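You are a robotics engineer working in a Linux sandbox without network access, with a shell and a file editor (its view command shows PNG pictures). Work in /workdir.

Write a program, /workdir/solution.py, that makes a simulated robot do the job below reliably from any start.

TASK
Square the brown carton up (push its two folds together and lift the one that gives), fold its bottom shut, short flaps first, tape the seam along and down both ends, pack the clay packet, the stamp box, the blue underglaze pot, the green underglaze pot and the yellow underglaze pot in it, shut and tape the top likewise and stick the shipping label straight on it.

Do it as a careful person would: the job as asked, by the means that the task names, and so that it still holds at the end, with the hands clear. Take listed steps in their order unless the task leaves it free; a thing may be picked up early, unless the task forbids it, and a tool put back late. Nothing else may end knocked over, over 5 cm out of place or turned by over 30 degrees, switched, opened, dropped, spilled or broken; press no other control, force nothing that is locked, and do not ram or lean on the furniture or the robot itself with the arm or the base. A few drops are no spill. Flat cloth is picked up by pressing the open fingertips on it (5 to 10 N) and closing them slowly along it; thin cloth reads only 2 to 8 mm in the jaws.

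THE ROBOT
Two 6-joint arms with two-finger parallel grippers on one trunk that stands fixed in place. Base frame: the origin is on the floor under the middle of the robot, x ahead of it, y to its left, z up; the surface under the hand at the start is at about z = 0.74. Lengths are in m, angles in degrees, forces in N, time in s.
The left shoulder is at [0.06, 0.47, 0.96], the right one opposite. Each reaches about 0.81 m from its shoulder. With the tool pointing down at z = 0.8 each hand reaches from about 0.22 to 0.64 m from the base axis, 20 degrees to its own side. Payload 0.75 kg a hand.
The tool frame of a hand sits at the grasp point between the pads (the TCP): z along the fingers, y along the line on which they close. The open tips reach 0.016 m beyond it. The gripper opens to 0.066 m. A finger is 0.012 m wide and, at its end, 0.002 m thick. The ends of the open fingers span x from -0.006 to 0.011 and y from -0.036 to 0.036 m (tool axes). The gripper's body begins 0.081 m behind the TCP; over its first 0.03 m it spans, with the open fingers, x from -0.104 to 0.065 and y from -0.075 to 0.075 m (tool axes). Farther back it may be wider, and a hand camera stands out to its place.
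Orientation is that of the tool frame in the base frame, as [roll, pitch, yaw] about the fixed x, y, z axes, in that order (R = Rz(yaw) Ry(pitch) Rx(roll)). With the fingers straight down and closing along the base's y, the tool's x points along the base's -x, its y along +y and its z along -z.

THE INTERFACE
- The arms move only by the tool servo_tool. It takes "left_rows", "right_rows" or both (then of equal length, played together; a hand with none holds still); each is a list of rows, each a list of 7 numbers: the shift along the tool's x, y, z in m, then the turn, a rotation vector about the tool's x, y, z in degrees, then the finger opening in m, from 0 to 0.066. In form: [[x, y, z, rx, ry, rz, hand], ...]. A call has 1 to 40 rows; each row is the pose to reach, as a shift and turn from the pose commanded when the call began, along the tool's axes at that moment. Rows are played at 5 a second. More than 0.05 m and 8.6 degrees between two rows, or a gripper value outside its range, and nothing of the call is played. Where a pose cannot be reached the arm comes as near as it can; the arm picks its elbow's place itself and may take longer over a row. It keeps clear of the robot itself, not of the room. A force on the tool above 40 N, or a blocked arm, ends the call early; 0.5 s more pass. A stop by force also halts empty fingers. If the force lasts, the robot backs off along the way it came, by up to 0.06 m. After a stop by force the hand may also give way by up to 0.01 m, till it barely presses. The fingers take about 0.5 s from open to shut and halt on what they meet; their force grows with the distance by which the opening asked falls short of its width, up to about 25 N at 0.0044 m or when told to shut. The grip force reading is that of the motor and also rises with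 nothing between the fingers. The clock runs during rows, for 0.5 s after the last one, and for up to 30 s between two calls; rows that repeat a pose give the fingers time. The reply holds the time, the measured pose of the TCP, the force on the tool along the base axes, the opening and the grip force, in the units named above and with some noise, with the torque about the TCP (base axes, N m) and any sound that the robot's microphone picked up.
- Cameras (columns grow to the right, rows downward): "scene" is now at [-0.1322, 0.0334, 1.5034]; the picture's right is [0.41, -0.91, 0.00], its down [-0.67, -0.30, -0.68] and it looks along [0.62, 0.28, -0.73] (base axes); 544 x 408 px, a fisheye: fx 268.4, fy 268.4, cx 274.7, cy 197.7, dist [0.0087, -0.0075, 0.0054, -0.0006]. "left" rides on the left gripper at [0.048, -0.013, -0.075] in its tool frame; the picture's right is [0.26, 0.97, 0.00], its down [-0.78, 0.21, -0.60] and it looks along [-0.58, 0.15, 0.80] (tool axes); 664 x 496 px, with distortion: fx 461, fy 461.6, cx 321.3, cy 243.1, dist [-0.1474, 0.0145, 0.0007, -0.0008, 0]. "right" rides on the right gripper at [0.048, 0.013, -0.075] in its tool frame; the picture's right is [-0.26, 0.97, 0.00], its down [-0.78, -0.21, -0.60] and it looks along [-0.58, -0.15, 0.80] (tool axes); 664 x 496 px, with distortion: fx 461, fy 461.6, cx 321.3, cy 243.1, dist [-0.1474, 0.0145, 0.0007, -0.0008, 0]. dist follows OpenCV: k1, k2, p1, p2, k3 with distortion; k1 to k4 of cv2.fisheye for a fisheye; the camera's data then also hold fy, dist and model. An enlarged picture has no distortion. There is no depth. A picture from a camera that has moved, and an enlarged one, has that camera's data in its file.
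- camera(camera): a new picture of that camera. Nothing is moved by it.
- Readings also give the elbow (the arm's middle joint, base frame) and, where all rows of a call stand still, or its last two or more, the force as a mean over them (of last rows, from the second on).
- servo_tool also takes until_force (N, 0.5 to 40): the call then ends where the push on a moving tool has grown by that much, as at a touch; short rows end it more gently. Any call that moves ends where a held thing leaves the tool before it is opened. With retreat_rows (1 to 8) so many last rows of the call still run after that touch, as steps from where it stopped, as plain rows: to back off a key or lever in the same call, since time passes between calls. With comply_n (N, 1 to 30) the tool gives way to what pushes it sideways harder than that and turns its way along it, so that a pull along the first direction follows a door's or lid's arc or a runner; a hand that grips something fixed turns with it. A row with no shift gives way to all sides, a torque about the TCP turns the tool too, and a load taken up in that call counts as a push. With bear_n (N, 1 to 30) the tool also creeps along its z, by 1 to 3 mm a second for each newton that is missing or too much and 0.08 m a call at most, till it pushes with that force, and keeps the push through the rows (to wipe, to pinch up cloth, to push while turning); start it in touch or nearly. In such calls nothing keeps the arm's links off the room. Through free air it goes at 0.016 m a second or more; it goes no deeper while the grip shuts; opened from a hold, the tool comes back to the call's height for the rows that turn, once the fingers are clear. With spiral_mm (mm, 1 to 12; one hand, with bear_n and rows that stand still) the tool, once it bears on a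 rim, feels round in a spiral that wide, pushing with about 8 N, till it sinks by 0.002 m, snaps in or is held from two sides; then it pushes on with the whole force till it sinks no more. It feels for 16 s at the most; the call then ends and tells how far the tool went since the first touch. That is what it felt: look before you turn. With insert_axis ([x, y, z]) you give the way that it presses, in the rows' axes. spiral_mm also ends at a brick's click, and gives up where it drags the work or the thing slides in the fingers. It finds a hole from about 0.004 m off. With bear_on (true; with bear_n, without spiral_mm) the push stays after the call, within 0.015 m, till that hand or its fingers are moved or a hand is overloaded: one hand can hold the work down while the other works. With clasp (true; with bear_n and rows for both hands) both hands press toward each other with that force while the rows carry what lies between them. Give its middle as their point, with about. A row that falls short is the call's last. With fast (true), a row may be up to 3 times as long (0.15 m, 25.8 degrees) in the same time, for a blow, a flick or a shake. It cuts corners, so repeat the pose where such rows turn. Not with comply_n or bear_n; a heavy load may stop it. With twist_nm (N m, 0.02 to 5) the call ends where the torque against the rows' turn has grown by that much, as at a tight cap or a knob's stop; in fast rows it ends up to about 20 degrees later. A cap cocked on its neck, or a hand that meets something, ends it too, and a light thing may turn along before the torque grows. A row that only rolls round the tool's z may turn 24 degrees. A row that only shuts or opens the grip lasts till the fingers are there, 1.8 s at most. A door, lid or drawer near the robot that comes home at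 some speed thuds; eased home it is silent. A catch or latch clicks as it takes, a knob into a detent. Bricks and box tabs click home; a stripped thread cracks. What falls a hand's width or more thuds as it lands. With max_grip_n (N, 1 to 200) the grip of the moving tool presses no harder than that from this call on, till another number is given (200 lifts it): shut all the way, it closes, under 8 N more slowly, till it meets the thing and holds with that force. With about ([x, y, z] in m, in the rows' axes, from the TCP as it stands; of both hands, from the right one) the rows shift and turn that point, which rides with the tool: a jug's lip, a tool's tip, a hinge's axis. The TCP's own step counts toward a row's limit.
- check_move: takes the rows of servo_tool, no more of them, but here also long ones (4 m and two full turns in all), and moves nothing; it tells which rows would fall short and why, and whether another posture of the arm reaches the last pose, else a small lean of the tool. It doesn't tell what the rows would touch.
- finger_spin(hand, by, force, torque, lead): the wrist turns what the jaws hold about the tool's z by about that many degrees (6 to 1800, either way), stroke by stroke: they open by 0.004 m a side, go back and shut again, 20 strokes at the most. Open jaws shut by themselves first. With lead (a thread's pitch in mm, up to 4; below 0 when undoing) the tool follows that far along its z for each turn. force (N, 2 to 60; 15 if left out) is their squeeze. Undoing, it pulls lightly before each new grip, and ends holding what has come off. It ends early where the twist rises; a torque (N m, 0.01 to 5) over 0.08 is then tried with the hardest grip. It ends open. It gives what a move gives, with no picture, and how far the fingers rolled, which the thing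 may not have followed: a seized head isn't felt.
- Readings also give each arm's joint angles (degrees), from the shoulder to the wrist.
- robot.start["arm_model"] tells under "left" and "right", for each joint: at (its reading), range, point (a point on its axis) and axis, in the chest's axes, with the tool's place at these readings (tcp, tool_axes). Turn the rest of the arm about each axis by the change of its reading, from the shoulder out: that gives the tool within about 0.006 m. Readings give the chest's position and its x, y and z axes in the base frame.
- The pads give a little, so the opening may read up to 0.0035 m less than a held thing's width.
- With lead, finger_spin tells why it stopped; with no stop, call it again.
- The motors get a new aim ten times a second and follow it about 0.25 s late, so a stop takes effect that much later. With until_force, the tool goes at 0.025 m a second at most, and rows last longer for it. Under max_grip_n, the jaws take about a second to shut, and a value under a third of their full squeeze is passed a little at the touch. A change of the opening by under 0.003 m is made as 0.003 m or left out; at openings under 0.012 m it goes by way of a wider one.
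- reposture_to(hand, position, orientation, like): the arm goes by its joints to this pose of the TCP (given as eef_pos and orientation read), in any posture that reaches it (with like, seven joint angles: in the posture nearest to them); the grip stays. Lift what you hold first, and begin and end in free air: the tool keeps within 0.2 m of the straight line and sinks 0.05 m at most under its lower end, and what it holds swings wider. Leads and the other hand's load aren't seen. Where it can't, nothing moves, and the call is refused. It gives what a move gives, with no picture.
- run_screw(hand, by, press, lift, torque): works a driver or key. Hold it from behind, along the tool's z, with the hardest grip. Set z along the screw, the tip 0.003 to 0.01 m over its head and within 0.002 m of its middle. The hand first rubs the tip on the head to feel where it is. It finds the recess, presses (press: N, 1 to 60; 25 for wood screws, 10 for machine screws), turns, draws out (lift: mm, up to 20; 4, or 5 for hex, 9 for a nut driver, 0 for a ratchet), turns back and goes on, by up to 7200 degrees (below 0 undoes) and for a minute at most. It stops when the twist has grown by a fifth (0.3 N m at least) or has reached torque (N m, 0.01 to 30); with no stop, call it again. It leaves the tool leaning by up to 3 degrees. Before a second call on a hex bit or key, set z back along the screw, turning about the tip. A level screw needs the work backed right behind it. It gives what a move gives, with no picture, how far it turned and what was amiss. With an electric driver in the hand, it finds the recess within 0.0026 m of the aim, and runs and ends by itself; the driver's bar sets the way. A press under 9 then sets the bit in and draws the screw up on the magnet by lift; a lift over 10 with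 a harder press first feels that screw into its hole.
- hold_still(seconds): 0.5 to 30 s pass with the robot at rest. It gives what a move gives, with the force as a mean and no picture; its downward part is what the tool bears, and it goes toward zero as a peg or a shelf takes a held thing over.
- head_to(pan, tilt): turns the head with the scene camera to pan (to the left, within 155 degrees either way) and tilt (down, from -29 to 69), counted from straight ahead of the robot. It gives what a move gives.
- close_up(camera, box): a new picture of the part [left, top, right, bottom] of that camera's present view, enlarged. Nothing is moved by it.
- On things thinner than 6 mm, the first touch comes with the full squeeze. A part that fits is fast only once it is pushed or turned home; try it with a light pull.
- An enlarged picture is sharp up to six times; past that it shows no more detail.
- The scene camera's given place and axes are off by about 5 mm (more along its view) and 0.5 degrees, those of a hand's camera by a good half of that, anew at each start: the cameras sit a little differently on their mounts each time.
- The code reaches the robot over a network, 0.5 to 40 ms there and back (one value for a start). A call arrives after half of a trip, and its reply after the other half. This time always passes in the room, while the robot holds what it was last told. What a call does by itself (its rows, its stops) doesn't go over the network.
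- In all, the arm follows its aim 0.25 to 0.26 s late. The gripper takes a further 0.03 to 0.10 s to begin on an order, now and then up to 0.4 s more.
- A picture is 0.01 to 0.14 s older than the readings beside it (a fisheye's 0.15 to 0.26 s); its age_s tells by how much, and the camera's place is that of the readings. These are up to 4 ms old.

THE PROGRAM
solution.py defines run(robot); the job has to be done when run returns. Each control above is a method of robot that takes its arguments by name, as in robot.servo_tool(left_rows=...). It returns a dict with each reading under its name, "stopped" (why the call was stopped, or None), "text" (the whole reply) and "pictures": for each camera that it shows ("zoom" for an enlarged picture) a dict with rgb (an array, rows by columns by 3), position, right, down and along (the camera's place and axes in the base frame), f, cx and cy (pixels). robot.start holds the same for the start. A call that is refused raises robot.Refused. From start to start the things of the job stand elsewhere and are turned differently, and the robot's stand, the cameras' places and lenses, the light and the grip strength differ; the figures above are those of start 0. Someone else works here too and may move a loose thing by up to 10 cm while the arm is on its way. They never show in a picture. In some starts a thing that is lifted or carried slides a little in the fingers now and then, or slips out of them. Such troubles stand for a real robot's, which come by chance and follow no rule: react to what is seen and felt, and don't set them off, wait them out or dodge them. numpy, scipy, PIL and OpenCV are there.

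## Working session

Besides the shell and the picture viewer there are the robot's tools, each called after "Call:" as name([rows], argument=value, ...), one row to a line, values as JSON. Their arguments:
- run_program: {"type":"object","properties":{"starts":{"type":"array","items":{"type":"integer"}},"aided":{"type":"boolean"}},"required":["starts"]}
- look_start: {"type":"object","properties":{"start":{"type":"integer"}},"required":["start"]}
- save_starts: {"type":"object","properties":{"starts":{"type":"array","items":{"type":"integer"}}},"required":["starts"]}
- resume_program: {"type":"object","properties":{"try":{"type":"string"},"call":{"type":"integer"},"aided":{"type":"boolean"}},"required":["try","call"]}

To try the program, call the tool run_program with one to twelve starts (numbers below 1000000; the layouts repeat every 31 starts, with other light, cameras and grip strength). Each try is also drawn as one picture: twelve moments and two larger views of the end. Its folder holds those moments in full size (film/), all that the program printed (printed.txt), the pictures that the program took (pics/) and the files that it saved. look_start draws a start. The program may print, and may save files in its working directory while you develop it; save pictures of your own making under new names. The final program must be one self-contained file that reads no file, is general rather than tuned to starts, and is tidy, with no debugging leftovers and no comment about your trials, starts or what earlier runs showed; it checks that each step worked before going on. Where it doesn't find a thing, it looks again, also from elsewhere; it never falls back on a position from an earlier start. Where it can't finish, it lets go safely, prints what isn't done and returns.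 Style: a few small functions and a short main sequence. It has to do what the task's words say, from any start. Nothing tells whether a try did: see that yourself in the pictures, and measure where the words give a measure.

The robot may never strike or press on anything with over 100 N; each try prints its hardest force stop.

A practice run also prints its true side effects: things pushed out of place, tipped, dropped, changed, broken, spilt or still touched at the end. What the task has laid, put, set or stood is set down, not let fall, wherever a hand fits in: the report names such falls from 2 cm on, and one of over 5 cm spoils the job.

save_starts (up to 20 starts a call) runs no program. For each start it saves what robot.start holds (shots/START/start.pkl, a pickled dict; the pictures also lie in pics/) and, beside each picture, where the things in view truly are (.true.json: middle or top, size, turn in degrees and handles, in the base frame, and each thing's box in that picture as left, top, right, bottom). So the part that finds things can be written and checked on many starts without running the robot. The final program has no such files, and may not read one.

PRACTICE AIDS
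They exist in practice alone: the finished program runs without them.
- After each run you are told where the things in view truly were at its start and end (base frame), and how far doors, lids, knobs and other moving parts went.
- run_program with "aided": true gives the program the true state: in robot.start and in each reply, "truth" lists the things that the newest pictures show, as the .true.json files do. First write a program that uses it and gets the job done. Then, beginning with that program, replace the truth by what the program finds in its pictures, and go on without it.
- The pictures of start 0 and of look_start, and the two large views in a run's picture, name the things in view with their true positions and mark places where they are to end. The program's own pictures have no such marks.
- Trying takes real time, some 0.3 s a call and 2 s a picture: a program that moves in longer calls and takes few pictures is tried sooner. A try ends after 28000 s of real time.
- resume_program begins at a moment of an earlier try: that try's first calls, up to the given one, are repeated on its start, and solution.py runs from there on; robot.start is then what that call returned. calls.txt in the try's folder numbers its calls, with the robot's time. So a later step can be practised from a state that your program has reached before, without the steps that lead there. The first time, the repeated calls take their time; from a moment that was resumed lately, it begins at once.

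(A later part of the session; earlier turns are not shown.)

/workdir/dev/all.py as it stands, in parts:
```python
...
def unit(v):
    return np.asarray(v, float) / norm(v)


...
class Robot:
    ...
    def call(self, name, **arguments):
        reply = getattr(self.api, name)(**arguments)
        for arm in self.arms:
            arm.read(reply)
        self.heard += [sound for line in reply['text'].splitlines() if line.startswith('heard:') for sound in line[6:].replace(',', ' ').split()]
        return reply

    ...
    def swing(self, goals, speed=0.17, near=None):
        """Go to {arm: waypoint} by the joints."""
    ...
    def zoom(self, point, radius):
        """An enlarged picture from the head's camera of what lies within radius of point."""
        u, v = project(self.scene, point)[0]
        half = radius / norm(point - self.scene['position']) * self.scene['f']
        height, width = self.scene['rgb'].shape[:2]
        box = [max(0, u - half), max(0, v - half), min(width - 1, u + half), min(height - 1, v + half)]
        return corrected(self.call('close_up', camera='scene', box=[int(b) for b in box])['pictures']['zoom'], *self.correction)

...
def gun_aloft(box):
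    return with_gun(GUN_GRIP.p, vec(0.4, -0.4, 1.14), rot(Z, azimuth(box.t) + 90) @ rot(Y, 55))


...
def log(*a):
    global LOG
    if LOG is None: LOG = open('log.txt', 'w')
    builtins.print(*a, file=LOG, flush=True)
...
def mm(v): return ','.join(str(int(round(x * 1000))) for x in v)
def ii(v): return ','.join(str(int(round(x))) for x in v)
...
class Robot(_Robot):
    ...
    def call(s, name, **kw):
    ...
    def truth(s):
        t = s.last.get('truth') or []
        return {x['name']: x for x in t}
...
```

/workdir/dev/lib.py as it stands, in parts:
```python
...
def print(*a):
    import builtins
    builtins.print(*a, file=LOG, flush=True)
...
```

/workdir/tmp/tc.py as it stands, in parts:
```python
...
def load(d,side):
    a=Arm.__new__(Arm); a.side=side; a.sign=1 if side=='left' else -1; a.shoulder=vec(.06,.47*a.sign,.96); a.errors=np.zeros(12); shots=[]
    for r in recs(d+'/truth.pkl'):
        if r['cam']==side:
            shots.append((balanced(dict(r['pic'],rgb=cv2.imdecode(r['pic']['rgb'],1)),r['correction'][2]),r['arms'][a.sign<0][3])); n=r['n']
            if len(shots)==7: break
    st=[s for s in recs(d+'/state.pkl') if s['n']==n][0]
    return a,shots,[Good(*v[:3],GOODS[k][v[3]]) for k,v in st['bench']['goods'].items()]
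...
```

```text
start 163: the program ran to its end; ended at 1138 s after 554 calls; force stops 0; side effects: none; picture: runs/153_start163/film.png
truly, at the start (base frame, m): brown carton middle [0.425, -0.153, 0.742], turned -90.0 degrees; clay packet middle [0.395, 0.248, 0.759], turned 107.0 degrees; brown carton inside top [0.375, -0.153, 0.818], turned -90.0 degrees; stamp box middle [0.462, 0.027, 0.756], turned 105.0 degrees; blue underglaze pot middle [0.387, 0.128, 0.763], turned -87.0 degrees; green underglaze pot middle [0.322, 0.17, 0.763], turned 30.0 degrees; yellow underglaze pot middle [0.499, 0.186, 0.763], turned -138.0 degrees; shipping label middle [0.585, 0.092, 0.815], turned -90.0 degrees; brown carton left bottom flap middle [0.335, -0.118, 0.748], turned to 0.0 degrees (shut 90.0, open 0.0); brown carton front bottom flap middle [0.331, -0.153, 0.742], turned to 0.0 degrees (shut 90.0, open 0.0); brown carton left wall middle [0.425, -0.118, 0.748], turned to 2.0 degrees (shut 90.0, open 0.0); brown carton back bottom flap middle [0.331, -0.303, 0.751], turned to 0.0 degrees (shut 90.0, open 0.0); brown carton back wall middle [0.425, -0.303, 0.751], turned to 178.0 degrees (shut 90.0, open 0.0); brown carton left top flap middle [0.515, -0.118, 0.748], turned to 0.0 degrees (shut 90.0, open 0.0); brown carton front top flap middle [0.519, -0.153, 0.742], turned to 0.0 degrees (shut 90.0, open 0.0); brown carton back top flap middle [0.519, -0.303, 0.751], turned to 0.0 degrees (shut 90.0, open 0.0)
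truly, at the end (base frame, m): brown carton middle [0.432, -0.046, 0.797], turned -40.0 degrees; yellow underglaze pot middle [0.374, -0.095, 0.766], turned -82.0 degrees; shipping label middle [0.404, -0.089, 0.855], turned -129.0 degrees; middle mould piece middle [0.435, 0.564, 0.779], turned -98.0 degrees; middle mould piece middle [0.5, 0.479, 0.779], turned -85.0 degrees; red wedge middle [0.425, 0.686, 0.797], turned -90.0 degrees; red tape gun middle [0.477, -0.54, 0.769], turned 10.0 degrees; pressure block middle [0.545, 0.565, 0.775], turned -86.0 degrees; brown carton back top flap middle [0.363, -0.139, 0.853], turned to 90.2 degrees (shut 90.0, open 0.0); brown carton back wall middle [0.338, -0.168, 0.797], turned to 92.4 degrees (shut 90.0, open 0.0); brown carton right top flap middle [0.441, -0.155, 0.848], turned to 91.0 degrees (shut 90.0, open 0.0); slip funnel middle [0.425, 0.737, 0.769], turned -90.0 degrees; brown carton right wall middle [0.471, -0.178, 0.797], turned to 87.6 degrees (shut 90.0, open 0.0)
truly, parts that move: brown carton left bottom flap turns from 90 (shut) to 0 (open) degrees: 0 at the start, -3.6 to 155.2 on the way, 89.7 at the end; brown carton front bottom flap turns from 90 (shut) to 0 (open) degrees: 0 at the start, -33.5 to 90.6 on the way, 90 at the end; brown carton left wall turns from 90 (shut) to 0 (open) degrees: 2 at the start, 2 to 135 on the way, 87.6 at the end; brown carton back bottom flap turns from 90 (shut) to 0 (open) degrees: 0 at the start, -32.8 to 90.5 on the way, 90 at the end; brown carton back wall turns from 90 (shut) to 0 (open) degrees: 178 at the start, 45 to 178 on the way, 92.4 at the end; brown carton left top flap turns from 90 (shut) to 0 (open) degrees: 0 at the start, -85.5 to 156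 on the way, 94 at the end; brown carton front top flap turns from 90 (shut) to 0 (open) degrees: 0 at the start, -125.3 to 90.5 on the way, 90.4 at the end; brown carton back top flap turns from 90 (shut) to 0 (open) degrees: 0 at the start, -33.5 to 90.5 on the way, 90.2 at the end

start 164: the program ran to its end; ended at 1194 s after 583 calls; force stops 0; side effects: none; picture: runs/153_start164/film.png
truly, at the start (base frame, m): brown carton middle [0.363, -0.195, 0.742], turned -86.0 degrees; clay packet middle [0.446, 0.2, 0.759], turned 29.0 degrees; brown carton inside top [0.314, -0.198, 0.818], turned -86.0 degrees; stamp box middle [0.42, -0.003, 0.756], turned 84.0 degrees; blue underglaze pot middle [0.304, 0.158, 0.763], turned 99.0 degrees; green underglaze pot middle [0.534, -0.096, 0.763], turned 158.0 degrees; yellow underglaze pot middle [0.318, 0.009, 0.763], turned -107.0 degrees; shipping label middle [0.624, 0.099, 0.815], turned -82.0 degrees; brown carton left bottom flap middle [0.271, -0.166, 0.748], turned to 0.0 degrees (shut 90.0, open 0.0); brown carton left wall middle [0.361, -0.16, 0.748], turned to 2.0 degrees (shut 90.0, open 0.0); brown carton front bottom flap middle [0.27, -0.201, 0.742], turned to 0.0 degrees (shut 90.0, open 0.0); brown carton left top flap middle [0.451, -0.154, 0.748], turned to 0.0 degrees (shut 90.0, open 0.0); brown carton front top flap middle [0.457, -0.188, 0.742], turned to 0.0 degrees (shut 90.0, open 0.0); brown carton back bottom flap middle [0.28, -0.35, 0.751], turned to 0.0 degrees (shut 90.0, open 0.0); brown carton back wall middle [0.373, -0.344, 0.751], turned to 178.0 degrees (shut 90.0, open 0.0); brown carton back top flap middle [0.467, -0.338, 0.751], turned to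 0.0 degrees (shut 90.0, open 0.0)
truly, at the end (base frame, m): brown carton middle [0.424, -0.044, 0.797], turned -40.0 degrees; yellow underglaze pot middle [0.365, -0.088, 0.768], turned -74.0 degrees; shipping label middle [0.391, -0.081, 0.855], turned -131.0 degrees; middle mould piece middle [0.435, 0.563, 0.779], turned -98.0 degrees; middle mould piece middle [0.5, 0.478, 0.779], turned -85.0 degrees; red tape gun middle [0.476, -0.524, 0.769], turned 11.0 degrees; red wedge middle [0.425, 0.686, 0.797], turned -90.0 degrees; pressure block middle [0.545, 0.565, 0.775], turned -86.0 degrees; brown carton back top flap middle [0.353, -0.135, 0.853], turned to 90.3 degrees (shut 90.0, open 0.0); brown carton back wall middle [0.329, -0.164, 0.797], turned to 91.9 degrees (shut 90.0, open 0.0); brown carton right top flap middle [0.432, -0.153, 0.848], turned to 91.2 degrees (shut 90.0, open 0.0); slip funnel middle [0.425, 0.737, 0.769], turned -90.0 degrees; brown carton right wall middle [0.462, -0.177, 0.797], turned to 88.1 degrees (shut 90.0, open 0.0)
truly, parts that move: brown carton left bottom flap turns from 90 (shut) to 0 (open) degrees: 0 at the start, -4.1 to 153.5 on the way, 89.7 at the end; brown carton left wall turns from 90 (shut) to 0 (open) degrees: 2 at the start, 2 to 135 on the way, 88.1 at the end; brown carton front bottom flap turns from 90 (shut) to 0 (open) degrees: 0 at the start, -29.6 to 90.7 on the way, 90 at the end; brown carton left top flap turns from 90 (shut) to 0 (open) degrees: 0 at the start, -84.1 to 156.2 on the way, 93.6 at the end; brown carton front top flap turns from 90 (shut) to 0 (open) degrees: 0 at the start, -124.6 to 90.5 on the way, 90.4 at the end; brown carton back bottom flap turns from 90 (shut)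 to 0 (open) degrees: 0 at the start, -30.8 to 90.6 on the way, 90 at the end; brown carton back wall turns from 90 (shut) to 0 (open) degrees: 178 at the start, 45 to 178 on the way, 91.9 at the end; brown carton back top flap turns from 90 (shut) to 0 (open) degrees: 0 at the start, -29.7 to 90.7 on the way, 90.3 at the end
```

```bash
cd /workdir && python3 dev/s.py 153 | sed 's/#[a-z0-9]*:[0-9]* //g' | cut -c1-700; for s in 158 160; do echo == $s; awk '/## long2/,0' runs/153_start$s/log.txt | grep -v "heard: rip\|patch score\| l:.*r:" | cut -c1-190 | tail -32; done
```

```text
153_start153 c35/35 c35/35 f f t36 o100 t92 bbb b bb g [True] b w20,20,20,20 b (0.002) bbbb bbbbb bb b bb g [True] b w18,18,19,18 bb stuck -2,29 0.4 0.84; 
153_start154 c33/35 c33/35 f f t36 o98 t92 bbb b bb g [True] b w20,19,19,19 b (0.008) bbbb bbbbb bb b bb g [True] b w17,17,17,17 bb stuck -5,33 0.8 0.84; 
153_start155 c35/35 c35/35 !95 lift>gets_through l the force on the tool chan; off L p593,138,789 e0,0,0 r0,0,0 f8,-4,0 w66 |; off L p596,135,784 e4,1,13 r0,0,1 f-21,13,12 w64 |; f f t35 o98 t92 bbb b bb g [True] b w16,16,15,15 b (0.001) bbbb bbbbb bb b bb g [True] b w15,15,15,14 bb stuck 1,27 0.0 0.84; 
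153_start156 c30/30 c30/30 f f t37 o99 t91 bbb b bb g [True] b w19,18,18,17 b (-0.001) bbbb bbbbb bb b bb g [True] b w18,18,18,18 bb stuck 1,32 0.4 0.67; 
153_start157 c34/35 c35/35 f f t36 o97 t90 bbb b bb g [True] b w18,17,17,17 b (0.003) bbbb bbbbb bb b bb g [True] b w17,17,16,16 bb stuck 1,31 -0.0 0.71; 
153_start158 c32/32 c34/35 f f t39 o92 t90 bbb b bb g [True] b w18,18,17,17 b (0.004) bbbb bbbbb bb b bb g !463 thud stopped in row 32 (right hand):; BLOCKED 465; bbb g g g g g FAILURE the tape gun cannot be picked up [main, 2399, persist, 2238, seal, 1865, tape, 1838, take_gun, 1657]; 
153_start159 c35/35 c34/34 f f f t35 o100 t92 bbb b bb g [True] b w20,19,19,19 b (-0.0) bbbb bbbbb bb b bb g [True] b w18,18,18,18 bb stuck -5,32 0.0 0.69; 
153_start160 c29/31 c34/34 f f t39 o96 t92 bbb b bb g [True] b w19,18,17,17 b g [True] b w17,16,15,16 b (0.01) bbbb bbbbb bb b bb g !529 try_gun>gets_through r the force on the tool chan; g !544 thud stopped in row 3 (right hand): ; BLOCKED 546; bbbbb BLOCKED 590; bb (0.017) bbb FAILURE the tape gun is not to be seen [main, 2399, persist, 2242, seal, 1865, tape, 1834, see_gun, 941, find, 386]; 
153_start161 c32/34 c35/35 f f t38 o96 t92 bbb b bb g [True] b w20,20,20,20 b (0.005) bbbb bbbbb bb b bb g [True] b w19,19,19,19 bb stuck -3,40 0.0 0.63; 
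153_start162 c34/35 c35/35 f f t38 o99 t92 bbb b bb g [True] b w22,22,21,22 b (0.008) bbbb bbbbb bb b bb g [True] b w19,20,20,19 bb stuck -2,27 -0.8 0.84; 
153_start163 c32/35 c31/35 f f t37 o97 t92 bbb b bb g [True] b w18,17,16,16 b (0.003) bbbb bbbbb bb b bb g [True] b w15,16,16,15 bb stuck -2,26 1.2 0.84; 
153_start164 c34/34 c32/32 f f t35 o91 t90 bbbb b bb g [True] b w14,14,14,13 b (-0.005) bbbb bbbbb bb b bb g [True] b w13,13,13,13 bb stuck 5,28 0.0 0.83; 
== 158
## long2 427
   score 0.098 39,92,87,89
446 box 390,-107,851 138 skew 1 err 2,-1 -1,-1 39,92,87,89 bb=90 bt=90 ft=40 lt=94 rb=90 rt=92
   score 0.138 90,92,91,94
453 box 389,-107,851 139 skew 1 err 2,0 0,-1 90,92,91,94 bb=90 bt=90 fb=90 ft=90 lb=90 lt=94 rt=94
   gun 499,-544,769 9 0,0,0 0
   ! 463 persist>seal>tape>take_gun>swing>fly>gets_through heard: thud stopped in row 32 (right hand): the held thing left the tool; the commanded pose is now the measured one
463 R p412,-406,1141 e0,0,0 r0,0,0 f-2,0,-1 w0 q4,-8,85,10,91,-33 |
BLOCKED 465
   score 0.116 93,87,55,90
469 box 390,-107,851 138 skew 1 err 2,0 -1,-1 93,87,55,90 bt=53 rt=89
   score 0.106 40,89,90,85
488 box 379,-123,851 145 skew 0 err 1,0 0,-3 40,89,90,85 bb=90 bt=90 fb=90 ft=41 lt=94 rt=91
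   score 0.118 91,94,91,95
495 box 379,-124,851 144 skew 1 err 1,0 -1,-2 91,94,91,95 bb=90 bt=90 fb=90 ft=90 lb=90 lt=94 rt=97
   gun 410,-388,769 -45 0,0,0 0
   gun 408,-389,769 -41 0,0,0 0
   gun 408,-381,769 -34 0,0,0 0
   gun 408,-378,769 -30 0,0,0 0
   gun 410,-375,769 -28 0,0,0 0
FAILURE the tape gun cannot be picked up [('main', 2399), ('persist', 2238), ('seal', 1865), ('tape', 1838), ('take_gun', 1657)]
== 160
   gun 419,-501,769 9 0,0,0 0
   ! 529 persist>seal>tape>take_gun>try_gun>gets_through stopped in row 6 (right hand): the force on the tool changed by as much as was asked; the commanded pose now lies on the row's line, 
529 R p420,-502,787 e0,0,0 r0,0,0 f2,0,-3 w56 q-4,23,117,-1,38,165 |
   gun 422,-500,769 9 0,0,0 0
   ! 544 persist>seal>tape>take_gun>swing>fly>gets_through heard: thud stopped in row 3 (right hand): the held thing left the tool; the commanded pose is now the measured one
544 R p398,-400,1145 e0,0,0 r0,0,0 f-1,1,-1 w0 q5,-10,87,12,87,-47 |
BLOCKED 546
   score 0.078 91,93,78,90
550 box 405,-103,851 140 skew 1 err 2,1 -1,-1 91,93,78,90 bt=53 rt=89
   score 0.074 79,89,68,92
554 box 402,-111,851 144 skew 1 err 2,1 0,-2 79,89,68,92 bb=90 bt=65 fb=90 ft=72 lb=90 lt=94 rt=89
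   score 0.14 42,86,54,89
557 box 400,-107,851 144 skew 1 err 2,1 -1,-2 42,86,54,89 bt=53 rt=89
   score 0.097 42,89,91,87
576 box 394,-116,851 149 skew 0 err 2,2 -1,-3 42,89,91,87 bb=90 bt=90 fb=90 ft=43 lt=94 rt=93
   score 0.108 91,94,91,90
583 box 395,-117,851 150 skew 1 err 2,1 0,-1 91,94,91,90 bb=90 bt=90 fb=90 ft=90 lb=90 lt=94 rt=93
BLOCKED 590
   score 0.07 98,87,54,88
   score 0.127 42,91,55,87
594 box 395,-117,851 149 skew 1 err 2,-1 0,-1 42,91,55,87 bt=53 rt=89
   score 0.125 42,87,54,89
595 box 395,-117,851 149 skew 0 err 2,-1 0,-2 42,87,54,89 bt=53 rt=89
   clasp 0.017 L p332,-11,818 e-6,-1,-2 r1,0,-1 f-6,10,3 w66 q54,35,110,137,23,38 | R p457,-236,816 e5,-9,-1 r0,0,-1 f5,-7,-1 w66 q10,42,96,63,68,56 |
   T bt=53 bw=92 ft=43 lb=90 lt=94 lw=88 rb=90 rt=89 rw=88 ('437,-50,797', -26.0, 90)
   score 0.133 42,85,54,88
603 box 405,-90,851 142 skew 1 err 2,0 0,-2 42,85,54,88 bt=53 rt=89
   score 0.099 42,88,91,88
622 box 398,-101,851 148 skew 0 err 2,1 0,-2 42,88,91,88 bb=90 bt=90 fb=90 ft=43 lt=94 rt=92
   score 0.111 90,94,92,91
629 box 399,-103,851 148 skew 2 err 3,-1 0,0 90,94,92,91 bb=90 bt=90 fb=90 ft=90 lb=90 lt=94 rt=96
FAILURE the tape gun is not to be seen [('main', 2399), ('persist', 2242), ('seal', 1865), ('tape', 1834), ('see_gun', 941), ('find', 386)]
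```

```bash
cd /workdir && cat tmp/pk.py | head -5; python3 tmp/pk.py 400 4 153_start158:453-540 153_start160:520-640; ls runs/153_start160/film; grep -h "gun\b.*thud\|take_gun.*thud\|roll.*thud\|hangs_well.*thud\|put_gun.*thud" runs/*/log.txt | cut -c1-150 | sort | uniq -c | sort -rn | head -30; grep -l "tape>.*thud" runs/*/log.txt
```

```text
import cv2,numpy as np,pickle,sys,glob
# pk.py SIZE COLS run:n[:x0,y0,x1,y1] ...
S,C=int(sys.argv[1]),int(sys.argv[2]); ims=[]
for a in sys.argv[3:]:
    d,ns,*box=a.split(':'); d=sorted(glob.glob(f'runs/{d}')+glob.glob(f'runs/{d}_*'))[0]; f=open(d+'/truth.pkl','rb'); R={}
00_0s.png
01_88s.png
02_272s.png
03_404s.png
04_780s.png
05_844s.png
06_1069s.png
07_1190s.png
08_1219s.png
09_1265s.png
10_1273s.png
11_1299s.png
      1    ! 544 persist>seal>tape>take_gun>swing>fly>gets_through heard: thud stopped in row 3 (right hand): the held thing left the tool; the commanded pose
      1    ! 463 persist>seal>tape>take_gun>swing>fly>gets_through heard: thud stopped in row 32 (right hand): the held thing left the tool; the commanded pos
      1    ! 191 tape>see_gun>find>rest>swing>fly heard: thud
runs/096_start7/log.txt
runs/153_start158/log.txt
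runs/153_start160/log.txt
```

View /workdir/tmp/m.png

```text
read_image /workdir/tmp/m.png failed: ret.returncode=1, ret.stderr=b'convert: the picture is 1600x5200 pixels; each side may be at most 4096\n'
```

```bash
cd /workdir && cat dev/dbg.py | head -90; sed -n 452,466p runs/153_start158/calls.txt
```

```text
# ---- DEV ONLY
import builtins, json, pickle, sys
np.set_printoptions(precision=4, suppress=True, linewidth=200)
LOG = None
RESUME = None
CHECK = 0
def log(*a):
    global LOG
    if LOG is None: LOG = open('log.txt', 'w')
    builtins.print(*a, file=LOG, flush=True)
def where():
    import traceback; return '>'.join(f.name for f in traceback.extract_stack() if 'solution' in f.filename and f.name not in('run','main','play','move','call','where','<lambda>','<genexpr>'))
def mm(v): return ','.join(str(int(round(x * 1000))) for x in v)
def ii(v): return ','.join(str(int(round(x))) for x in v)
Arm.__str__ = lambda s: f"{s.side[0].upper()} p{mm(s.p)} e{mm(s.p-s.goal.p)} r{ii(rotvec(s.R@s.goal.R.T))} f{ii(s.force)} w{s.width*1000:.0f} q{ii(s.q)} |"
_Robot = Robot
class Robot(_Robot):
    tag = bench = trace = None; cams = ()
    def snap(s, cam='scene'): return s.call('camera', camera=cam)['pictures'][cam]
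    def __init__(s, api):
        s.n = 0; s.last = api.start; s.quiet = False; s.mem = {}; s.heard = []
        if RESUME:
            s.api = api; r0 = api.start if 'left_eef_pos' in api.start else api.hold_still(seconds=.5); st = min(pickle.loads(RESUME), key=lambda st: sum(norm(st[k]['p'] - r0[k + '_eef_pos']) for k in ('left', 'right'))); s.n = st['n'] + (r0 is not api.start); s.mem = st['mem']
            s.left, s.right = Arm.__new__(Arm), Arm.__new__(Arm); s.arms = (s.left, s.right)
            for a, k in zip(s.arms, ('left', 'right')): a.hold(0, ZERO, ZERO); a.errors = np.zeros(12); a.__dict__.update(st[k]); a.goal = Way(*a.goal); a.goal_q = a.q + a.errors[:6]; a.__dict__.setdefault('as_read', (a.p, a.R))
            s.scene = dict(st['scene'], rgb=np.zeros((408, 544, 3), np.uint8)); s.correction = st.get('correction', (ZERO, np.eye(3), np.ones(3, np.float32)))
            if st.get('bench'):
                s.bench = Bench.__new__(Bench); s.bench.__dict__.update(dict(tube=None, box=None)); s.bench.__dict__.update({k: ({'tube': Tube, 'box': Box}.get(k, Place)(*v) if isinstance(v, tuple) else {n: Good(*p[:3], GOODS[n][p[3] if len(p) > 3 else 0]) for n, p in v.items()} if isinstance(v, dict) else v) for k, v in st['bench'].items()}, bot=s)
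                s.bench.__dict__.setdefault('gun_home', s.bench.gun)
        else: super().__init__(api)
        s.sf = open('state.pkl', 'wb'); s.tf = open('truth.pkl', 'wb')
    def save(s):
        st = dict(n=s.n, mem=s.mem, scene={k: v for k, v in (s.scene or {}).items() if k != 'rgb'}, correction=s.correction, bench=s.bench and {k: (tuple(v) if isinstance(v, tuple) else {n: (*p[:3], int(p.kind is not GOODS[n][0])) for n, p in v.items()} if isinstance(v, dict) else v) for k, v in s.bench.__dict__.items() if k != 'bot'}, **{a.side: dict(a.__dict__, goal=tuple(a.goal)) for a in s.arms})
        pickle.dump(st, s.sf); s.sf.flush()
    def call(s, name, **kw):
        if name == 'servo_tool' and CHECK:
            t = s.api.check_move(**{k: v for k, v in kw.items() if k.endswith('rows')})['text']
            if 'short' in t.replace('no row falls short','') or CHECK>1: log('   ? ', s.n + 1, where(), t[:400].replace('\n',' '))
        s.save(); s.n += 1
        r = s.last = super().call(name, **kw)
        if name in ('camera', 'close_up'):
            for k, p in r['pictures'].items(): pickle.dump(dict(n=s.n, cam=k, tag=s.tag, truth=r.get('truth'), pic=dict(p, rgb=cv2.imencode('.png', p['rgb'])[1]), correction=s.correction, arms=[(a.p, a.R, a.width, a.q) for a in s.arms]), s.tf); s.tf.flush()
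        if name == 'servo_tool':
            extra = [l for l in r['text'].split('\n') if l and not l.startswith(('t:', 'left', 'right', 'chest', 'head', 'stops so far', 'truth'))]
            if extra: log('   !', s.n, where(), *[e[:300] for e in extra])
        return r
    def play(s, steps, options):
        for a in steps[0]:
            q = a.goal_q
            for i, st in enumerate(steps):
                q2 = a.solve(st[a].p, st[a].R, q)
                if q2 is None: log('   ! no IK', s.n + 1, a.side, i, mm(st[a].p), 'd', round(norm(st[a].p - st[a].R @ Z * HAND - a.shoulder), 3), where()); break
                if np.abs(q2 - q).max() > 40: log('   ! jump', s.n + 1, a.side, i, ii(q), ii(q2))
                q = q2
        ok = super().play(steps, options)
        if not s.quiet or ok or s.trace: log(s.n, *steps[0])
        if s.trace: s.zoom(s.bench.box.top, s.trace); s.st(s.bench.box, '   '); [s.snap(c) for c in s.cams]
        return ok
    def truth(s):
        t = s.last.get('truth') or []
        return {x['name']: x for x in t}
    def angles(s):
        T = s.truth()
        log('   T', ' '.join(sorted(''.join(w[0] for w in k.split()[2:4]) + '=' + str(round(t['now'])) for k, t in T.items() if 'now' in t)), *[(mm(t.get('centre', t.get('top'))), t.get('yaw'), t.get('tilt')) for k, t in T.items() if k in ('brown carton', 'brown carton inside')])
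    def st(s, box, k=''):
        T = s.truth(); B = lambda p: mm([(np.array(p) - box.top) @ a for a in (box.t, box.s, Z)])
        log(k, *[n[0] + ':' + B(T['brown carton ' + n + ' wall']['centre']) for n in ('left', 'right') if 'brown carton ' + n + ' wall' in T], *[a.side[0].upper() + B(a.tip()) + ' e' + mm(a.p - a.goal.p) for a in s.arms],
            ' '.join(sorted(''.join(w[0] for w in k.split()[2:4]) + '=' + str(round(t['now'])) for k, t in T.items() if 'now' in t and 'back wall' not in k and 'right wall' not in k)))
    def gun(s):
        t = s.truth().get('red tape gun'); log('   G', t and {k: v for k, v in t.items() if k in ('centre', 'yaw', 'tilt', 'handles', 'foot_top_z')})
    def parts(s, word='carton'):
        for k, t in s.truth().items():
            if word in k: log('   P', k, *[t[x] for x in ('centre', 'top', 'size', 'yaw', 'tilt', 'now', 'foot_top_z') if x in t])
def rep(b,box,k=''):
    R=b.right; g=b.truth().get('red tape gun'); T=b.truth()
    ang=' '.join(sorted(''.join(w[0] for w in n.split()[2:4])+'='+str(round(t['now'])) for n,t in T.items() if 'now' in t and 'back wall' not in n and 'right wall' not in n))
    B=lambda p:mm([(np.array(p)-box.top)@a for a in(box.t,box.s,Z)])
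    if not g: return log(k,'no gun',ang)
    h=np.array(g['handles'][0]); d=unit(np.array(g['centre'])-h); G0=R.R@GUN_GRIP.R.T; gz=unit(np.cross(d,G0[:,1])); gx=cos(11)*d-sin(11)*np.cross(gz,d); gy=np.cross(gz,gx)
    e=d@R.R; log(k,'pv',round(54-np.degrees(np.arctan2(e[0],e[2]))),round(np.degrees(np.arcsin(e[1]))+11),'true',B(h+gx*.235+gy*ROLLER[1]),'be',round(np.degrees(np.arctan2(-gx[2],-gx@box.t))),'ln',round(np.degrees(np.arcsin(gx@box.s))),'f',ii([R.force@a for a in(box.t,box.s,Z)]),*[n[0]+':'+B(T['brown carton '+n+' wall']['centre']) for n in('left',) if 'brown carton '+n+' wall' in T],*[x for x in ang.split() if 5<int(x[3:])<87])
def loadpic(f):
    p = json.load(open(f[:-4] + '.json')); p['rgb'] = cv2.imread(f)[..., ::-1].copy()
    for k in ('position', 'right', 'down', 'along'): p[k] = np.array(p[k])
    return p
def run(api):
    b = Robot(api)
    try: main(b)
    except Failure as e:
        import traceback; log('FAILURE', e, [(f.name, f.lineno) for f in traceback.extract_tb(e.__traceback__)][1:])
452 951.1 s servo_tool
453 951.2 s close_up
454 952.7 s close_up
455 958.9 s servo_tool
456 960.0 s servo_tool
457 962.8 s servo_tool
458 967.2 s servo_tool
459 970.3 s servo_tool
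460 971.6 s servo_tool
461 973.4 s servo_tool
462 974.1 s servo_tool
463 981.6 s servo_tool
464 982.7 s servo_tool
465 983.9 s servo_tool
466 987.2 s servo_tool
```

```bash
cd /workdir && python3 tmp/pk.py 400 4 153_start158:453-454,469,496-505 153_start160:521-535,550,630-634; python3 - <<'E'
import pickle,numpy as np
for d,a,b in (('153_start158',454,466),('153_start160',527,547),('153_start157',0,0)):
    f=open(f'/workdir/runs/{d}/state.pkl','rb')
    while True:
        try: s=pickle.load(f)
        except EOFError: break
        if a<=s['n']<=b: r=s['right']; print(d,s['n'],(r['p']*1000).round(),r['width'],r['force'],r['q'].round())
E
```

```text
153_start158 454 [ 299. -469. 1077.] 0.0655 [-3.2 -0.1 -3.2] [  0. -22. 109.  -2.  96.  -1.]
153_start158 455 [ 500. -543.  903.] 0.0554 [-5.9  0.3 -0.1] [ -9.  23.  89.  -2.  70. 160.]
153_start158 456 [ 500. -544.  826.] 0.0554 [ 1.  -0.1  1.6] [ -9.  29.  95.  -2.  57. 160.]
153_start158 457 [ 500. -545.  767.] 0.0554 [ 2.1 -0.1  0.6] [ -9.  36.  96.  -2.  49. 160.]
153_start158 458 [ 500. -545.  765.] 0.0223 [1.2 0.1 2.9] [ -9.  36.  96.  -2.  49. 160.]
153_start158 459 [ 550. -535.  874.] 0.022 [-8.   1.2 -3.3] [ -7.  33.  77.  -2.  72. 162.]
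153_start158 460 [ 550. -535.  874.] 0.0218 [-7.3  1.  -3.5] [ -7.  33.  77.  -2.  72. 162.]
153_start158 461 [ 558. -535.  986.] 0.0218 [-12.3   1.4  -6.6] [ -5.  44.  37.  -6. 114. 162.]
153_start158 462 [ 558. -534.  987.] 0.0218 [-12.2   0.8  -7.2] [ -5.  44.  36.  -6. 114. 162.]
153_start158 463 [ 412. -406. 1141.] 0.0 [-2.3 -0.3 -1.1] [  4.  -8.  85.  10.  91. -33.]
153_start158 464 [ 412. -406. 1141.] 0.0659 [ 2.1  0.7 -0.6] [  4.  -8.  85.  10.  92. -33.]
153_start158 465 [ 414. -406. 1080.] 0.0659 [5.5 0.9 2.9] [  4.  -9.  98.  10.  79. -35.]
153_start158 466 [ 399. -419. 1155.] 0.0659 [-4.4 -0.5 -3.8] [  2. -10.  84.  11.  94. -35.]
153_start160 527 [ 421. -500.  904.] 0.0562 [-0.4 -0.1  1.7] [ -4.   9. 110.  -1.  59. 165.]
153_start160 528 [ 418. -502.  823.] 0.0562 [0.7 0.8 1.6] [ -4.  17. 117.  -1.  44. 165.]
153_start160 529 [ 420. -502.  787.] 0.0562 [ 2.2  0.2 -2.9] [ -4.  23. 117.  -1.  38. 165.]
153_start160 530 [ 419. -502.  789.] 0.0562 [ 0.8 -1.1 -2.6] [ -4.  22. 117.  -1.  39. 165.]
153_start160 531 [ 421. -502.  905.] 0.0562 [-0.7 -0.3 -3.6] [ -4.   8. 111.  -1.  59. 166.]
153_start160 532 [ 420. -502. 1036.] 0.0562 [ 0.4  0.6 -2.5] [ -4.   1.  94.  -1.  83. 165.]
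153_start160 533 [ 299. -471. 1084.] 0.0659 [4.9 0.3 1.9] [  1. -22. 108.  -2.  92.  -2.]
153_start160 534 [ 299. -471. 1084.] 0.0659 [4.9 0.3 1.9] [  1. -22. 108.  -2.  92.  -2.]
153_start160 535 [ 422. -501.  901.] 0.0562 [0.  1.  1.4] [ -4.   9. 110.  -1.  59. 165.]
153_start160 536 [ 422. -502.  821.] 0.0562 [ 1.4 -0.9  1.3] [ -4.  18. 116.  -1.  44. 166.]
153_start160 537 [ 424. -500.  769.] 0.0562 [ 0.1 -0.1  2. ] [ -3.  26. 116.  -1.  36. 166.]
153_start160 538 [ 424. -500.  768.] 0.0226 [ 0.1 -0.7  4.2] [ -4.  26. 116.  -1.  36. 165.]
153_start160 539 [ 475. -492.  876.] 0.0218 [-4.9 -0.1 -3.3] [ -2.  20. 100.  -1.  59. 167.]
153_start160 540 [ 476. -492.  876.] 0.0218 [-3.1 -0.1 -3.1] [ -2.  20. 100.  -1.  59. 167.]
153_start160 541 [ 484. -490.  987.] 0.0218 [-7.2 -0.5 -5.1] [ -0.  24.  72.  -4.  96. 168.]
153_start160 542 [ 484. -490.  988.] 0.0218 [-7.4 -0.5 -6.1] [ -0.  24.  72.  -4.  96. 168.]
153_start160 543 [ 409. -407. 1129.] 0.0218 [ 6.   0.3 -0.4] [  5.  -7.  86.  11.  88. -28.]
153_start160 544 [ 398. -400. 1145.] 0.0 [-0.6  0.9 -1.2] [  5. -10.  87.  12.  87. -47.]
153_start160 545 [ 398. -400. 1145.] 0.0659 [1.8 0.1 1.6] [  5. -10.  87.  12.  87. -47.]
153_start160 546 [ 398. -399. 1082.] 0.0659 [3.4 1.5 1.2] [  5. -12. 101.  13.  75. -50.]
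153_start160 547 [ 383. -415. 1156.] 0.0659 [-4.5 -0.3 -3.4] [  2. -13.  88.  13.  89. -49.]
153_start157 0 [ 311. -168. 1065.] 0.0659 [-0.1  0.4  0.5] [50.  7. 80.  0. 94. 50.]
```

View /workdir/tmp/m.png

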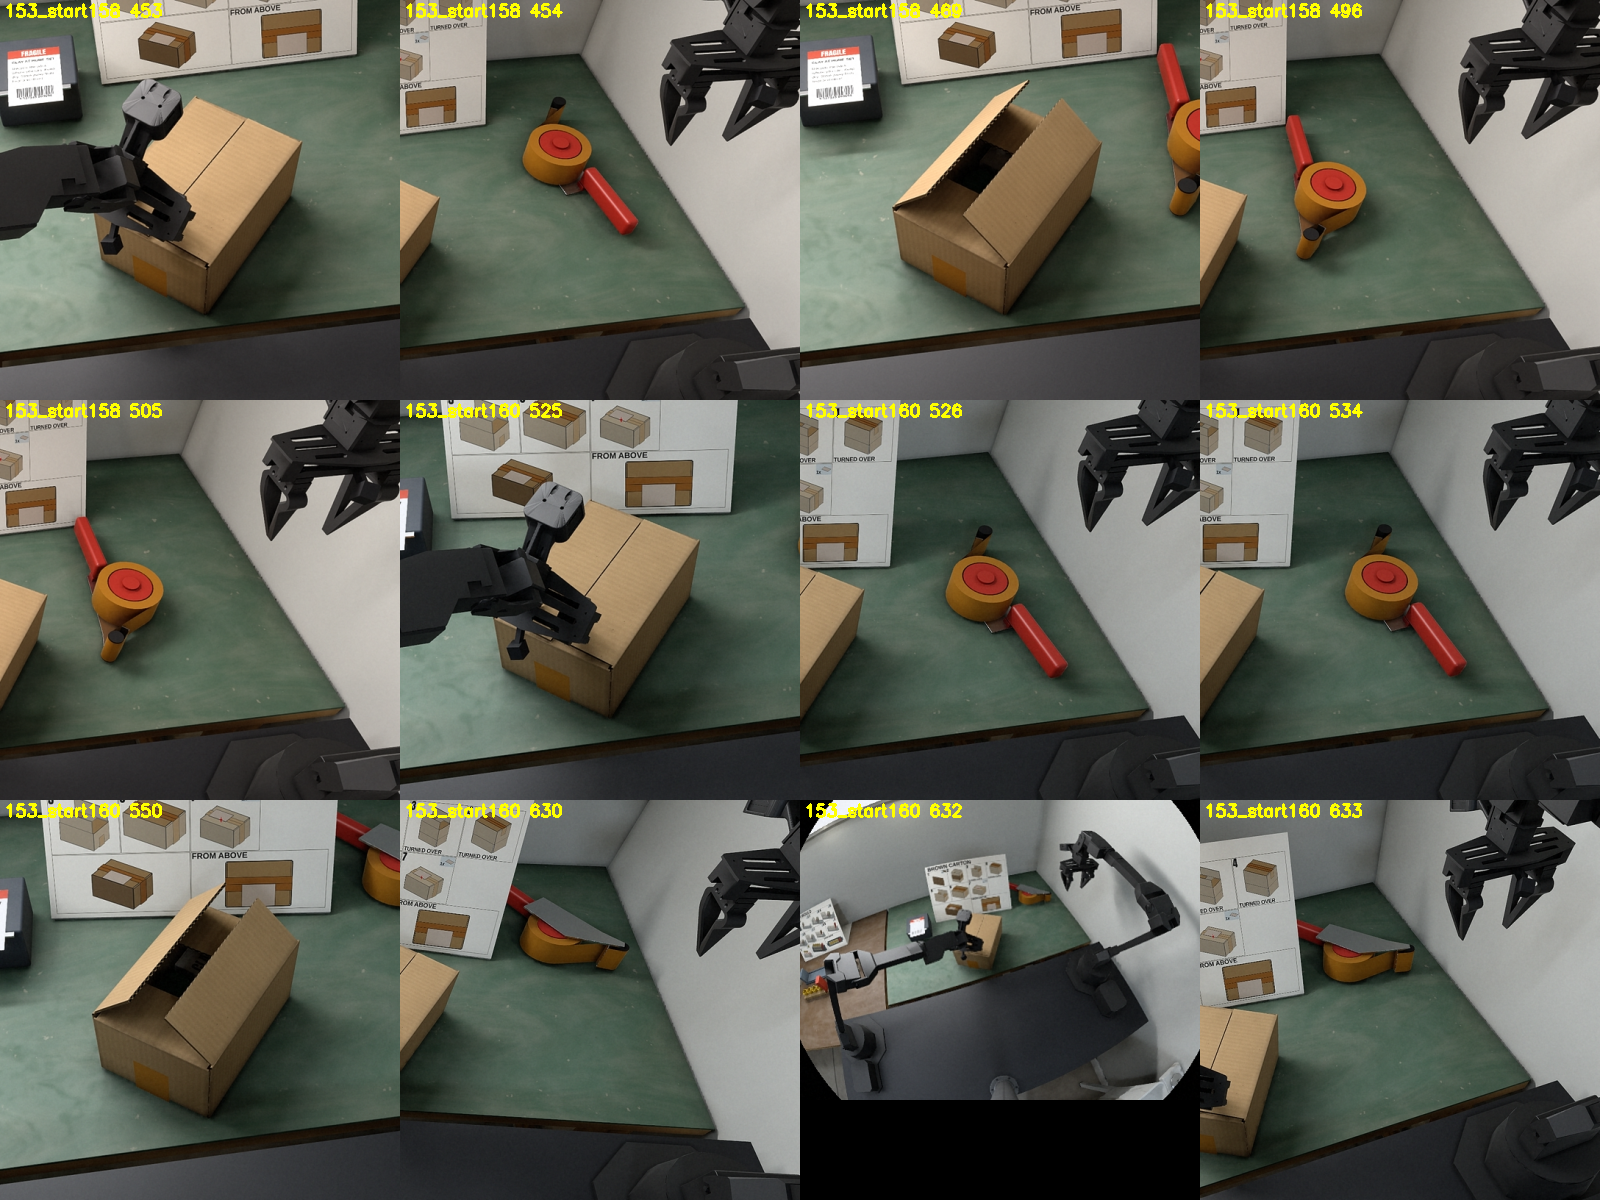

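```bash
cd /workdir && for d in runs/153_* runs/150_* runs/149_*; do echo "$(basename $d) $(grep -h ' held -\?[0-9]' $d/log.txt | sed 's/.*held //' | tr '\n' '|')  $(grep -h '   back ' $d/log.txt | sed 's/.*back //' | tr '\n' '|') $(grep -h '^   gun [0-9]' $d/log.txt | sed 's/.*gun //' | cut -d' ' -f1,2| tr '\n' '|')"; done; python3 - <<'E'
import pickle,numpy as np
for d,a,b in (('153_start158',100,466),('153_start160',100,547)):
    f=open(f'/workdir/runs/{d}/truth.pkl','rb')
    while True:
        try: s=pickle.load(f)
        except EOFError: break
        for t in s['truth'] or []:
            if t['name']=='red tape gun' and s['n'] in (454,526,534,207,208,209,210,211,212,213,214,215): print(d,s['n'],{k:v for k,v in t.items() if k in('centre','yaw','tilt','handles')})
E
```

```text
153_start153 -4,2,-6 0,2,0|-2,1,-11 -2,1,-1|  3,2,0 -4|5,1,0 -4| 550,-470,769 -8|553,-468,769 -11|
153_start154 -11,3,-10 0,-1,0|-9,1,-6 -2,0,-1|  3,7,0 3|7,7,0 3| 489,-468,769 10|492,-460,769 13|
153_start155 -3,0,-9 -1,11,-1|-3,1,-10 -2,11,-1|  9,-1,0 0|2,0,0 0| 574,-548,769 10|583,-548,769 10|
153_start156 -6,0,-13 -3,0,0|-3,1,-11 -2,-1,-1|  3,4,0 1|3,2,0 1| 463,-468,769 14|466,-464,769 15|
153_start157 -12,2,-7 0,-1,0|-11,1,-13 -2,13,-1|  4,0,0 -1|5,2,0 -1| 561,-583,769 10|566,-583,769 9|
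153_start158 -9,1,-20 -1,10,0|  5,1,0 0| 494,-545,769 10|499,-544,769 9|410,-388,769 -45|408,-389,769 -41|408,-381,769 -34|408,-378,769 -30|410,-375,769 -28|
153_start159 -13,0,-20 -2,10,0|-9,1,-20 -2,13,-1|  2,5,0 0|4,4,0 -1| 484,-515,769 10|486,-510,769 10|
153_start160 5,-2,-2 -1,4,1|2,0,0 -1,7,0|  7,7,0 9|9,6,0 13| 411,-507,769 -4|417,-500,769 5|419,-501,769 9|422,-500,769 9|
153_start161 -9,5,-1 0,-1,1|-10,1,3 -2,-1,-1|  9,10,0 0|4,9,0 0| 447,-523,769 12|456,-513,769 13|
153_start162 -4,1,2 0,-1,-1|0,-2,-5 -2,0,0|  8,2,0 -10|2,5,0 -11| 450,-441,769 1|458,-439,769 -9|
153_start163 -4,0,-11 -3,12,-1|1,1,-11 -3,11,-1|  6,7,0 0|3,4,0 0| 439,-567,769 10|445,-561,769 10|
153_start164 -14,1,-25 -2,12,0|-6,1,-21 -2,14,-2|  9,1,0 -3|7,1,0 -1| 435,-549,769 12|445,-547,769 9|
150_start1021 -7,-1,-18 -2,10,0|-4,1,-21 -2,11,-1|  3,0,0 -4|0,-1,0 -3| 545,-471,769 -8|548,-471,769 -12|
150_start1027 -7,0,-16 -2,11,0|-6,1,-10 -2,2,-1|  3,2,0 0|2,2,0 0| 489,-519,769 10|492,-516,769 10|
150_start1077 -10,1,-17 -1,11,0|-10,0,-17 -3,13,-1|-7,2,-20 -9,15,-2|-8,2,-15 -10,16,-4|  13,3,0 10|6,1,0 10|13,1,0 9|5,1,0 10| 459,-536,769 -5|472,-533,769 5|465,-535,769 5|472,-536,769 4|
150_start1081 -6,0,-9 -3,1,-1|-5,1,-6 -2,0,-1|  4,5,0 1|3,6,0 1| 486,-516,769 10|491,-511,769 11|
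150_start1090 6,-1,3 -1,1,0|0,-1,4 -1,1,0|0,0,3 -1,1,0|2,-1,0 -2,0,0|  5,7,0 11|14,7,0 12|7,7,0 12|10,6,0 13| 409,-507,769 -4|414,-499,769 8|422,-499,769 9|415,-500,769 9|
150_start1094 -15,1,-17 -1,12,-1|-12,1,-21 -2,11,0|  8,3,0 -1|8,3,0 -1| 434,-547,769 12|442,-545,769 12|
150_start1104 -7,1,-12 -2,-1,-1|-7,1,-11 -2,0,0|  2,5,0 0|4,6,0 0| 494,-558,769 16|495,-553,769 16|
150_start1113 -24,0,-9 -2,23,0|-14,1,-20 -2,6,-1|-14,1,-18 -2,3,0|  14,4,0 0|4,6,0 -1|5,5,0 -1| 459,-604,769 22|472,-600,769 22|463,-598,769 21|
150_start129 8,-1,-1 -1,2,0|4,-2,1 -2,2,1|  8,8,0 8|13,5,0 13| 411,-507,769 -4|419,-499,769 4|
150_start130 -6,8,0 -1,1,0|-6,3,2 -2,1,-1|  2,9,0 0|3,8,0 0| 448,-525,769 12|450,-516,769 12|
150_start34 -8,1,-19 0,0,0|-8,1,-15 -2,-1,-1|  10,3,0 0|6,1,0 0| 494,-545,769 10|503,-542,769 10|
150_start86    
149_start1010 -9,0,-11 -2,12,-2|-7,1,-13 -2,15,-1|  10,3,0 0|5,3,0 0| 450,-651,769 -1|459,-649,769 -1|464,-646,769 -2|
149_start1021 -7,-1,-17 -2,10,0|-6,1,-22 -2,11,-1|-5,1,-18 -2,13,-1|  2,0,0 -4|0,-3,0 -3|4,0,0 -4| 543,-470,769 -7|546,-470,769 -11|544,-474,769 -10|
149_start1030 -8,1,-1 -1,6,0|1,-1,0 -2,2,0|  12,5,0 -9|5,5,0 -9| 451,-440,769 1|463,-435,769 -8|
149_start1040 -15,0,-9 -2,15,-1|-7,2,-16 -2,14,-2|  18,9,0 0|9,7,0 0| 404,-585,769 15|422,-576,769 15|
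149_start1060 -7,5,0 0,6,0|-7,3,1 -2,7,-1|  3,8,0 0|4,9,0 0| 448,-524,769 12|451,-515,769 12|
149_start1089 -7,1,-13 -2,7,-3|-4,2,-12 -2,4,0|  6,3,0 0|4,3,0 0| 490,-518,769 10|496,-514,769 10|
149_start1094    
149_start1099 -7,2,1 0,6,0|-7,1,-5 -3,12,-2|  4,6,0 11|5,7,0 11| 416,-520,769 -4|420,-514,769 7|
149_start1102 -9,0,-10 0,7,0|-7,2,-12 -3,10,-1|  5,4,0 0|5,6,0 0| 406,-585,769 15|411,-580,769 15|
149_start1105 -8,1,-10 0,-2,0|-6,0,-8 -1,-1,-1|  3,7,0 0|3,7,0 0| 421,-611,769 27|424,-604,769 27|
149_start130 -10,5,2 0,0,0|-6,2,3 -2,0,-1|-7,7,5 -2,0,-1|-7,2,5 -2,0,-1|-9,5,7 -2,0,-1|  6,10,0 0|5,10,0 0|4,9,0 1|2,9,0 0|7,9,0 0| 448,-523,769 12|454,-513,769 13|453,-514,769 13|453,-514,769 13|450,-514,769 12|
149_start133 -14,2,-23 -2,14,0|-13,1,-20 -2,11,-1|  5,2,0 -1|7,3,0 -1| 432,-550,769 12|438,-547,769 11|
153_start158 210 {'centre': [0.526, -0.253, 1.081], 'yaw': 124.0, 'tilt': 94, 'handles': [[0.532, -0.269, 1.175]]}
153_start160 215 {'centre': [0.547, -0.213, 1.077], 'yaw': 113.0, 'tilt': 97, 'handles': [[0.547, -0.229, 1.17]]}
```

```bash
cd /workdir && grep -h ' held -\?[0-9]' runs/*/log.txt | wc -l; grep -l "held thing left" runs/1[0-5]*/log.txt | wc -l; ls -d runs/1[0-5]* | wc -l; grep -h "held thing left" runs/*/log.txt | sed 's/.*! [0-9]* //; s/ heard.*//; s/ stopped.*//' | sed 's/persist>//' | sort | uniq -c | sort -rn | head -30; ls dev/e*.py | tail -3; cat dev/b.sh
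```

```text
415
31
211
      9 pack_all>pack>pick>lift>gets_through
      6 open_carton>overfold>fly
      6 clear_the_table>shift>pick>lift>gets_through
      5 shut>fold_short_flaps
      5 open_carton>overfold
      4 seal>tape>take_gun>try_gun>gets_through
      3 stick_label>take_label>gets_through
      2 turn_over
      2 stopped in row 12 (right hand): the held thing left the tool; the commanded pose is now the measured one
      2 seal>tape>take_gun>swing>fly>gets_through
      2 open_carton>overfold>gets_through
      2 clear_the_table>shift>travel>swing>fly>gets_through
      2 clear_the_table>shift>pick>try_pick
      2 clear_the_table>shift>fly
      1 stopped in row 7 (left hand): the held thing left the tool; the commanded pose is now the measured one
      1 stopped in row 16 (left hand): the held thing left the tool; the commanded pose is now the measured one
      1 stick_label>aim_label>swing>fly
      1 shut>see_box>rest>fly
      1 seal>tape>take_gun>try_gun>fly>gets_through
      1 pack_all>pack>travel>swing>fly>gets_through
      1 pack_all>pack>pick>try_pick
      1 clear_the_table>shift>pick>lift
      1 clear_the_table>shift>fly>gets_through
dev/e7.py
dev/e8.py
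dev/e9.py
#!/bin/bash
# b.sh NAME [RUN:CALL ...]   (the state that matches the resumed readings is picked)
cd /workdir; n=$1; shift; cat dev/p?_*.py dev/dbg.py > dev/all.py; cat dev/all.py dev/$n.py > solution.py
if [ -n "$1" ]; then python3 - "$@" <<'PY'
import sys,glob,pickle
out=[]
for a in sys.argv[1:]:
    r,c=a.split(':'); d=sorted(glob.glob(f'/workdir/runs/{r}*'))[0]
    f=open(d+'/state.pkl','rb'); st=[]
    while True:
        try: st.append(pickle.load(f))
        except EOFError: break
    out.append([x for x in st if x['n']==int(c)][-1]); print(d,c,out[-1]['mem'].get('step'))
open('/workdir/solution.py','a').write(f'\nRESUME = {pickle.dumps(out)!r}\n')
PY
fi
python3 -m py_compile solution.py
```

```bash
cd /workdir && cat > dev/e200.py <<'E'
def gun_in_hand(b):
    R=b.right; g=b.truth().get('red tape gun')
    if not g: return 'no gun'
    h=np.array(g['handles'][0]); d=unit(np.array(g['centre'])-h)
    return f"handle {mm((h-R.p)@R.R)} dir {ii(d@R.R*100)} tilt {g.get('tilt')} w {R.width} ff {b.last.get('right_finger_force')} t {b.last.get('t')} q {ii(R.q)} f {ii(R.force)}"
def main(b):
    b.quiet=True; B=b.bench; R=b.right
    b.zoom(R.p,0.25); log(b.n,gun_in_hand(b))
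    play=b.play
    def slow(steps,options):
        for i in range(0,len(steps),5):
            s=play(steps[i:i+5],options); b.zoom(R.p-Z*0.06,0.2); log(b.n,gun_in_hand(b))
            if s: return s
    b.play=slow
    b.swing({R:gun_aloft(B.box)})
    for _ in range(3): b.call('hold_still',seconds=2); b.zoom(R.p-Z*0.06,0.2); log(b.n,gun_in_hand(b))
E
dev/b.sh e200 153_start158:462
```

```text
/workdir/runs/153_start158 462 long2
```

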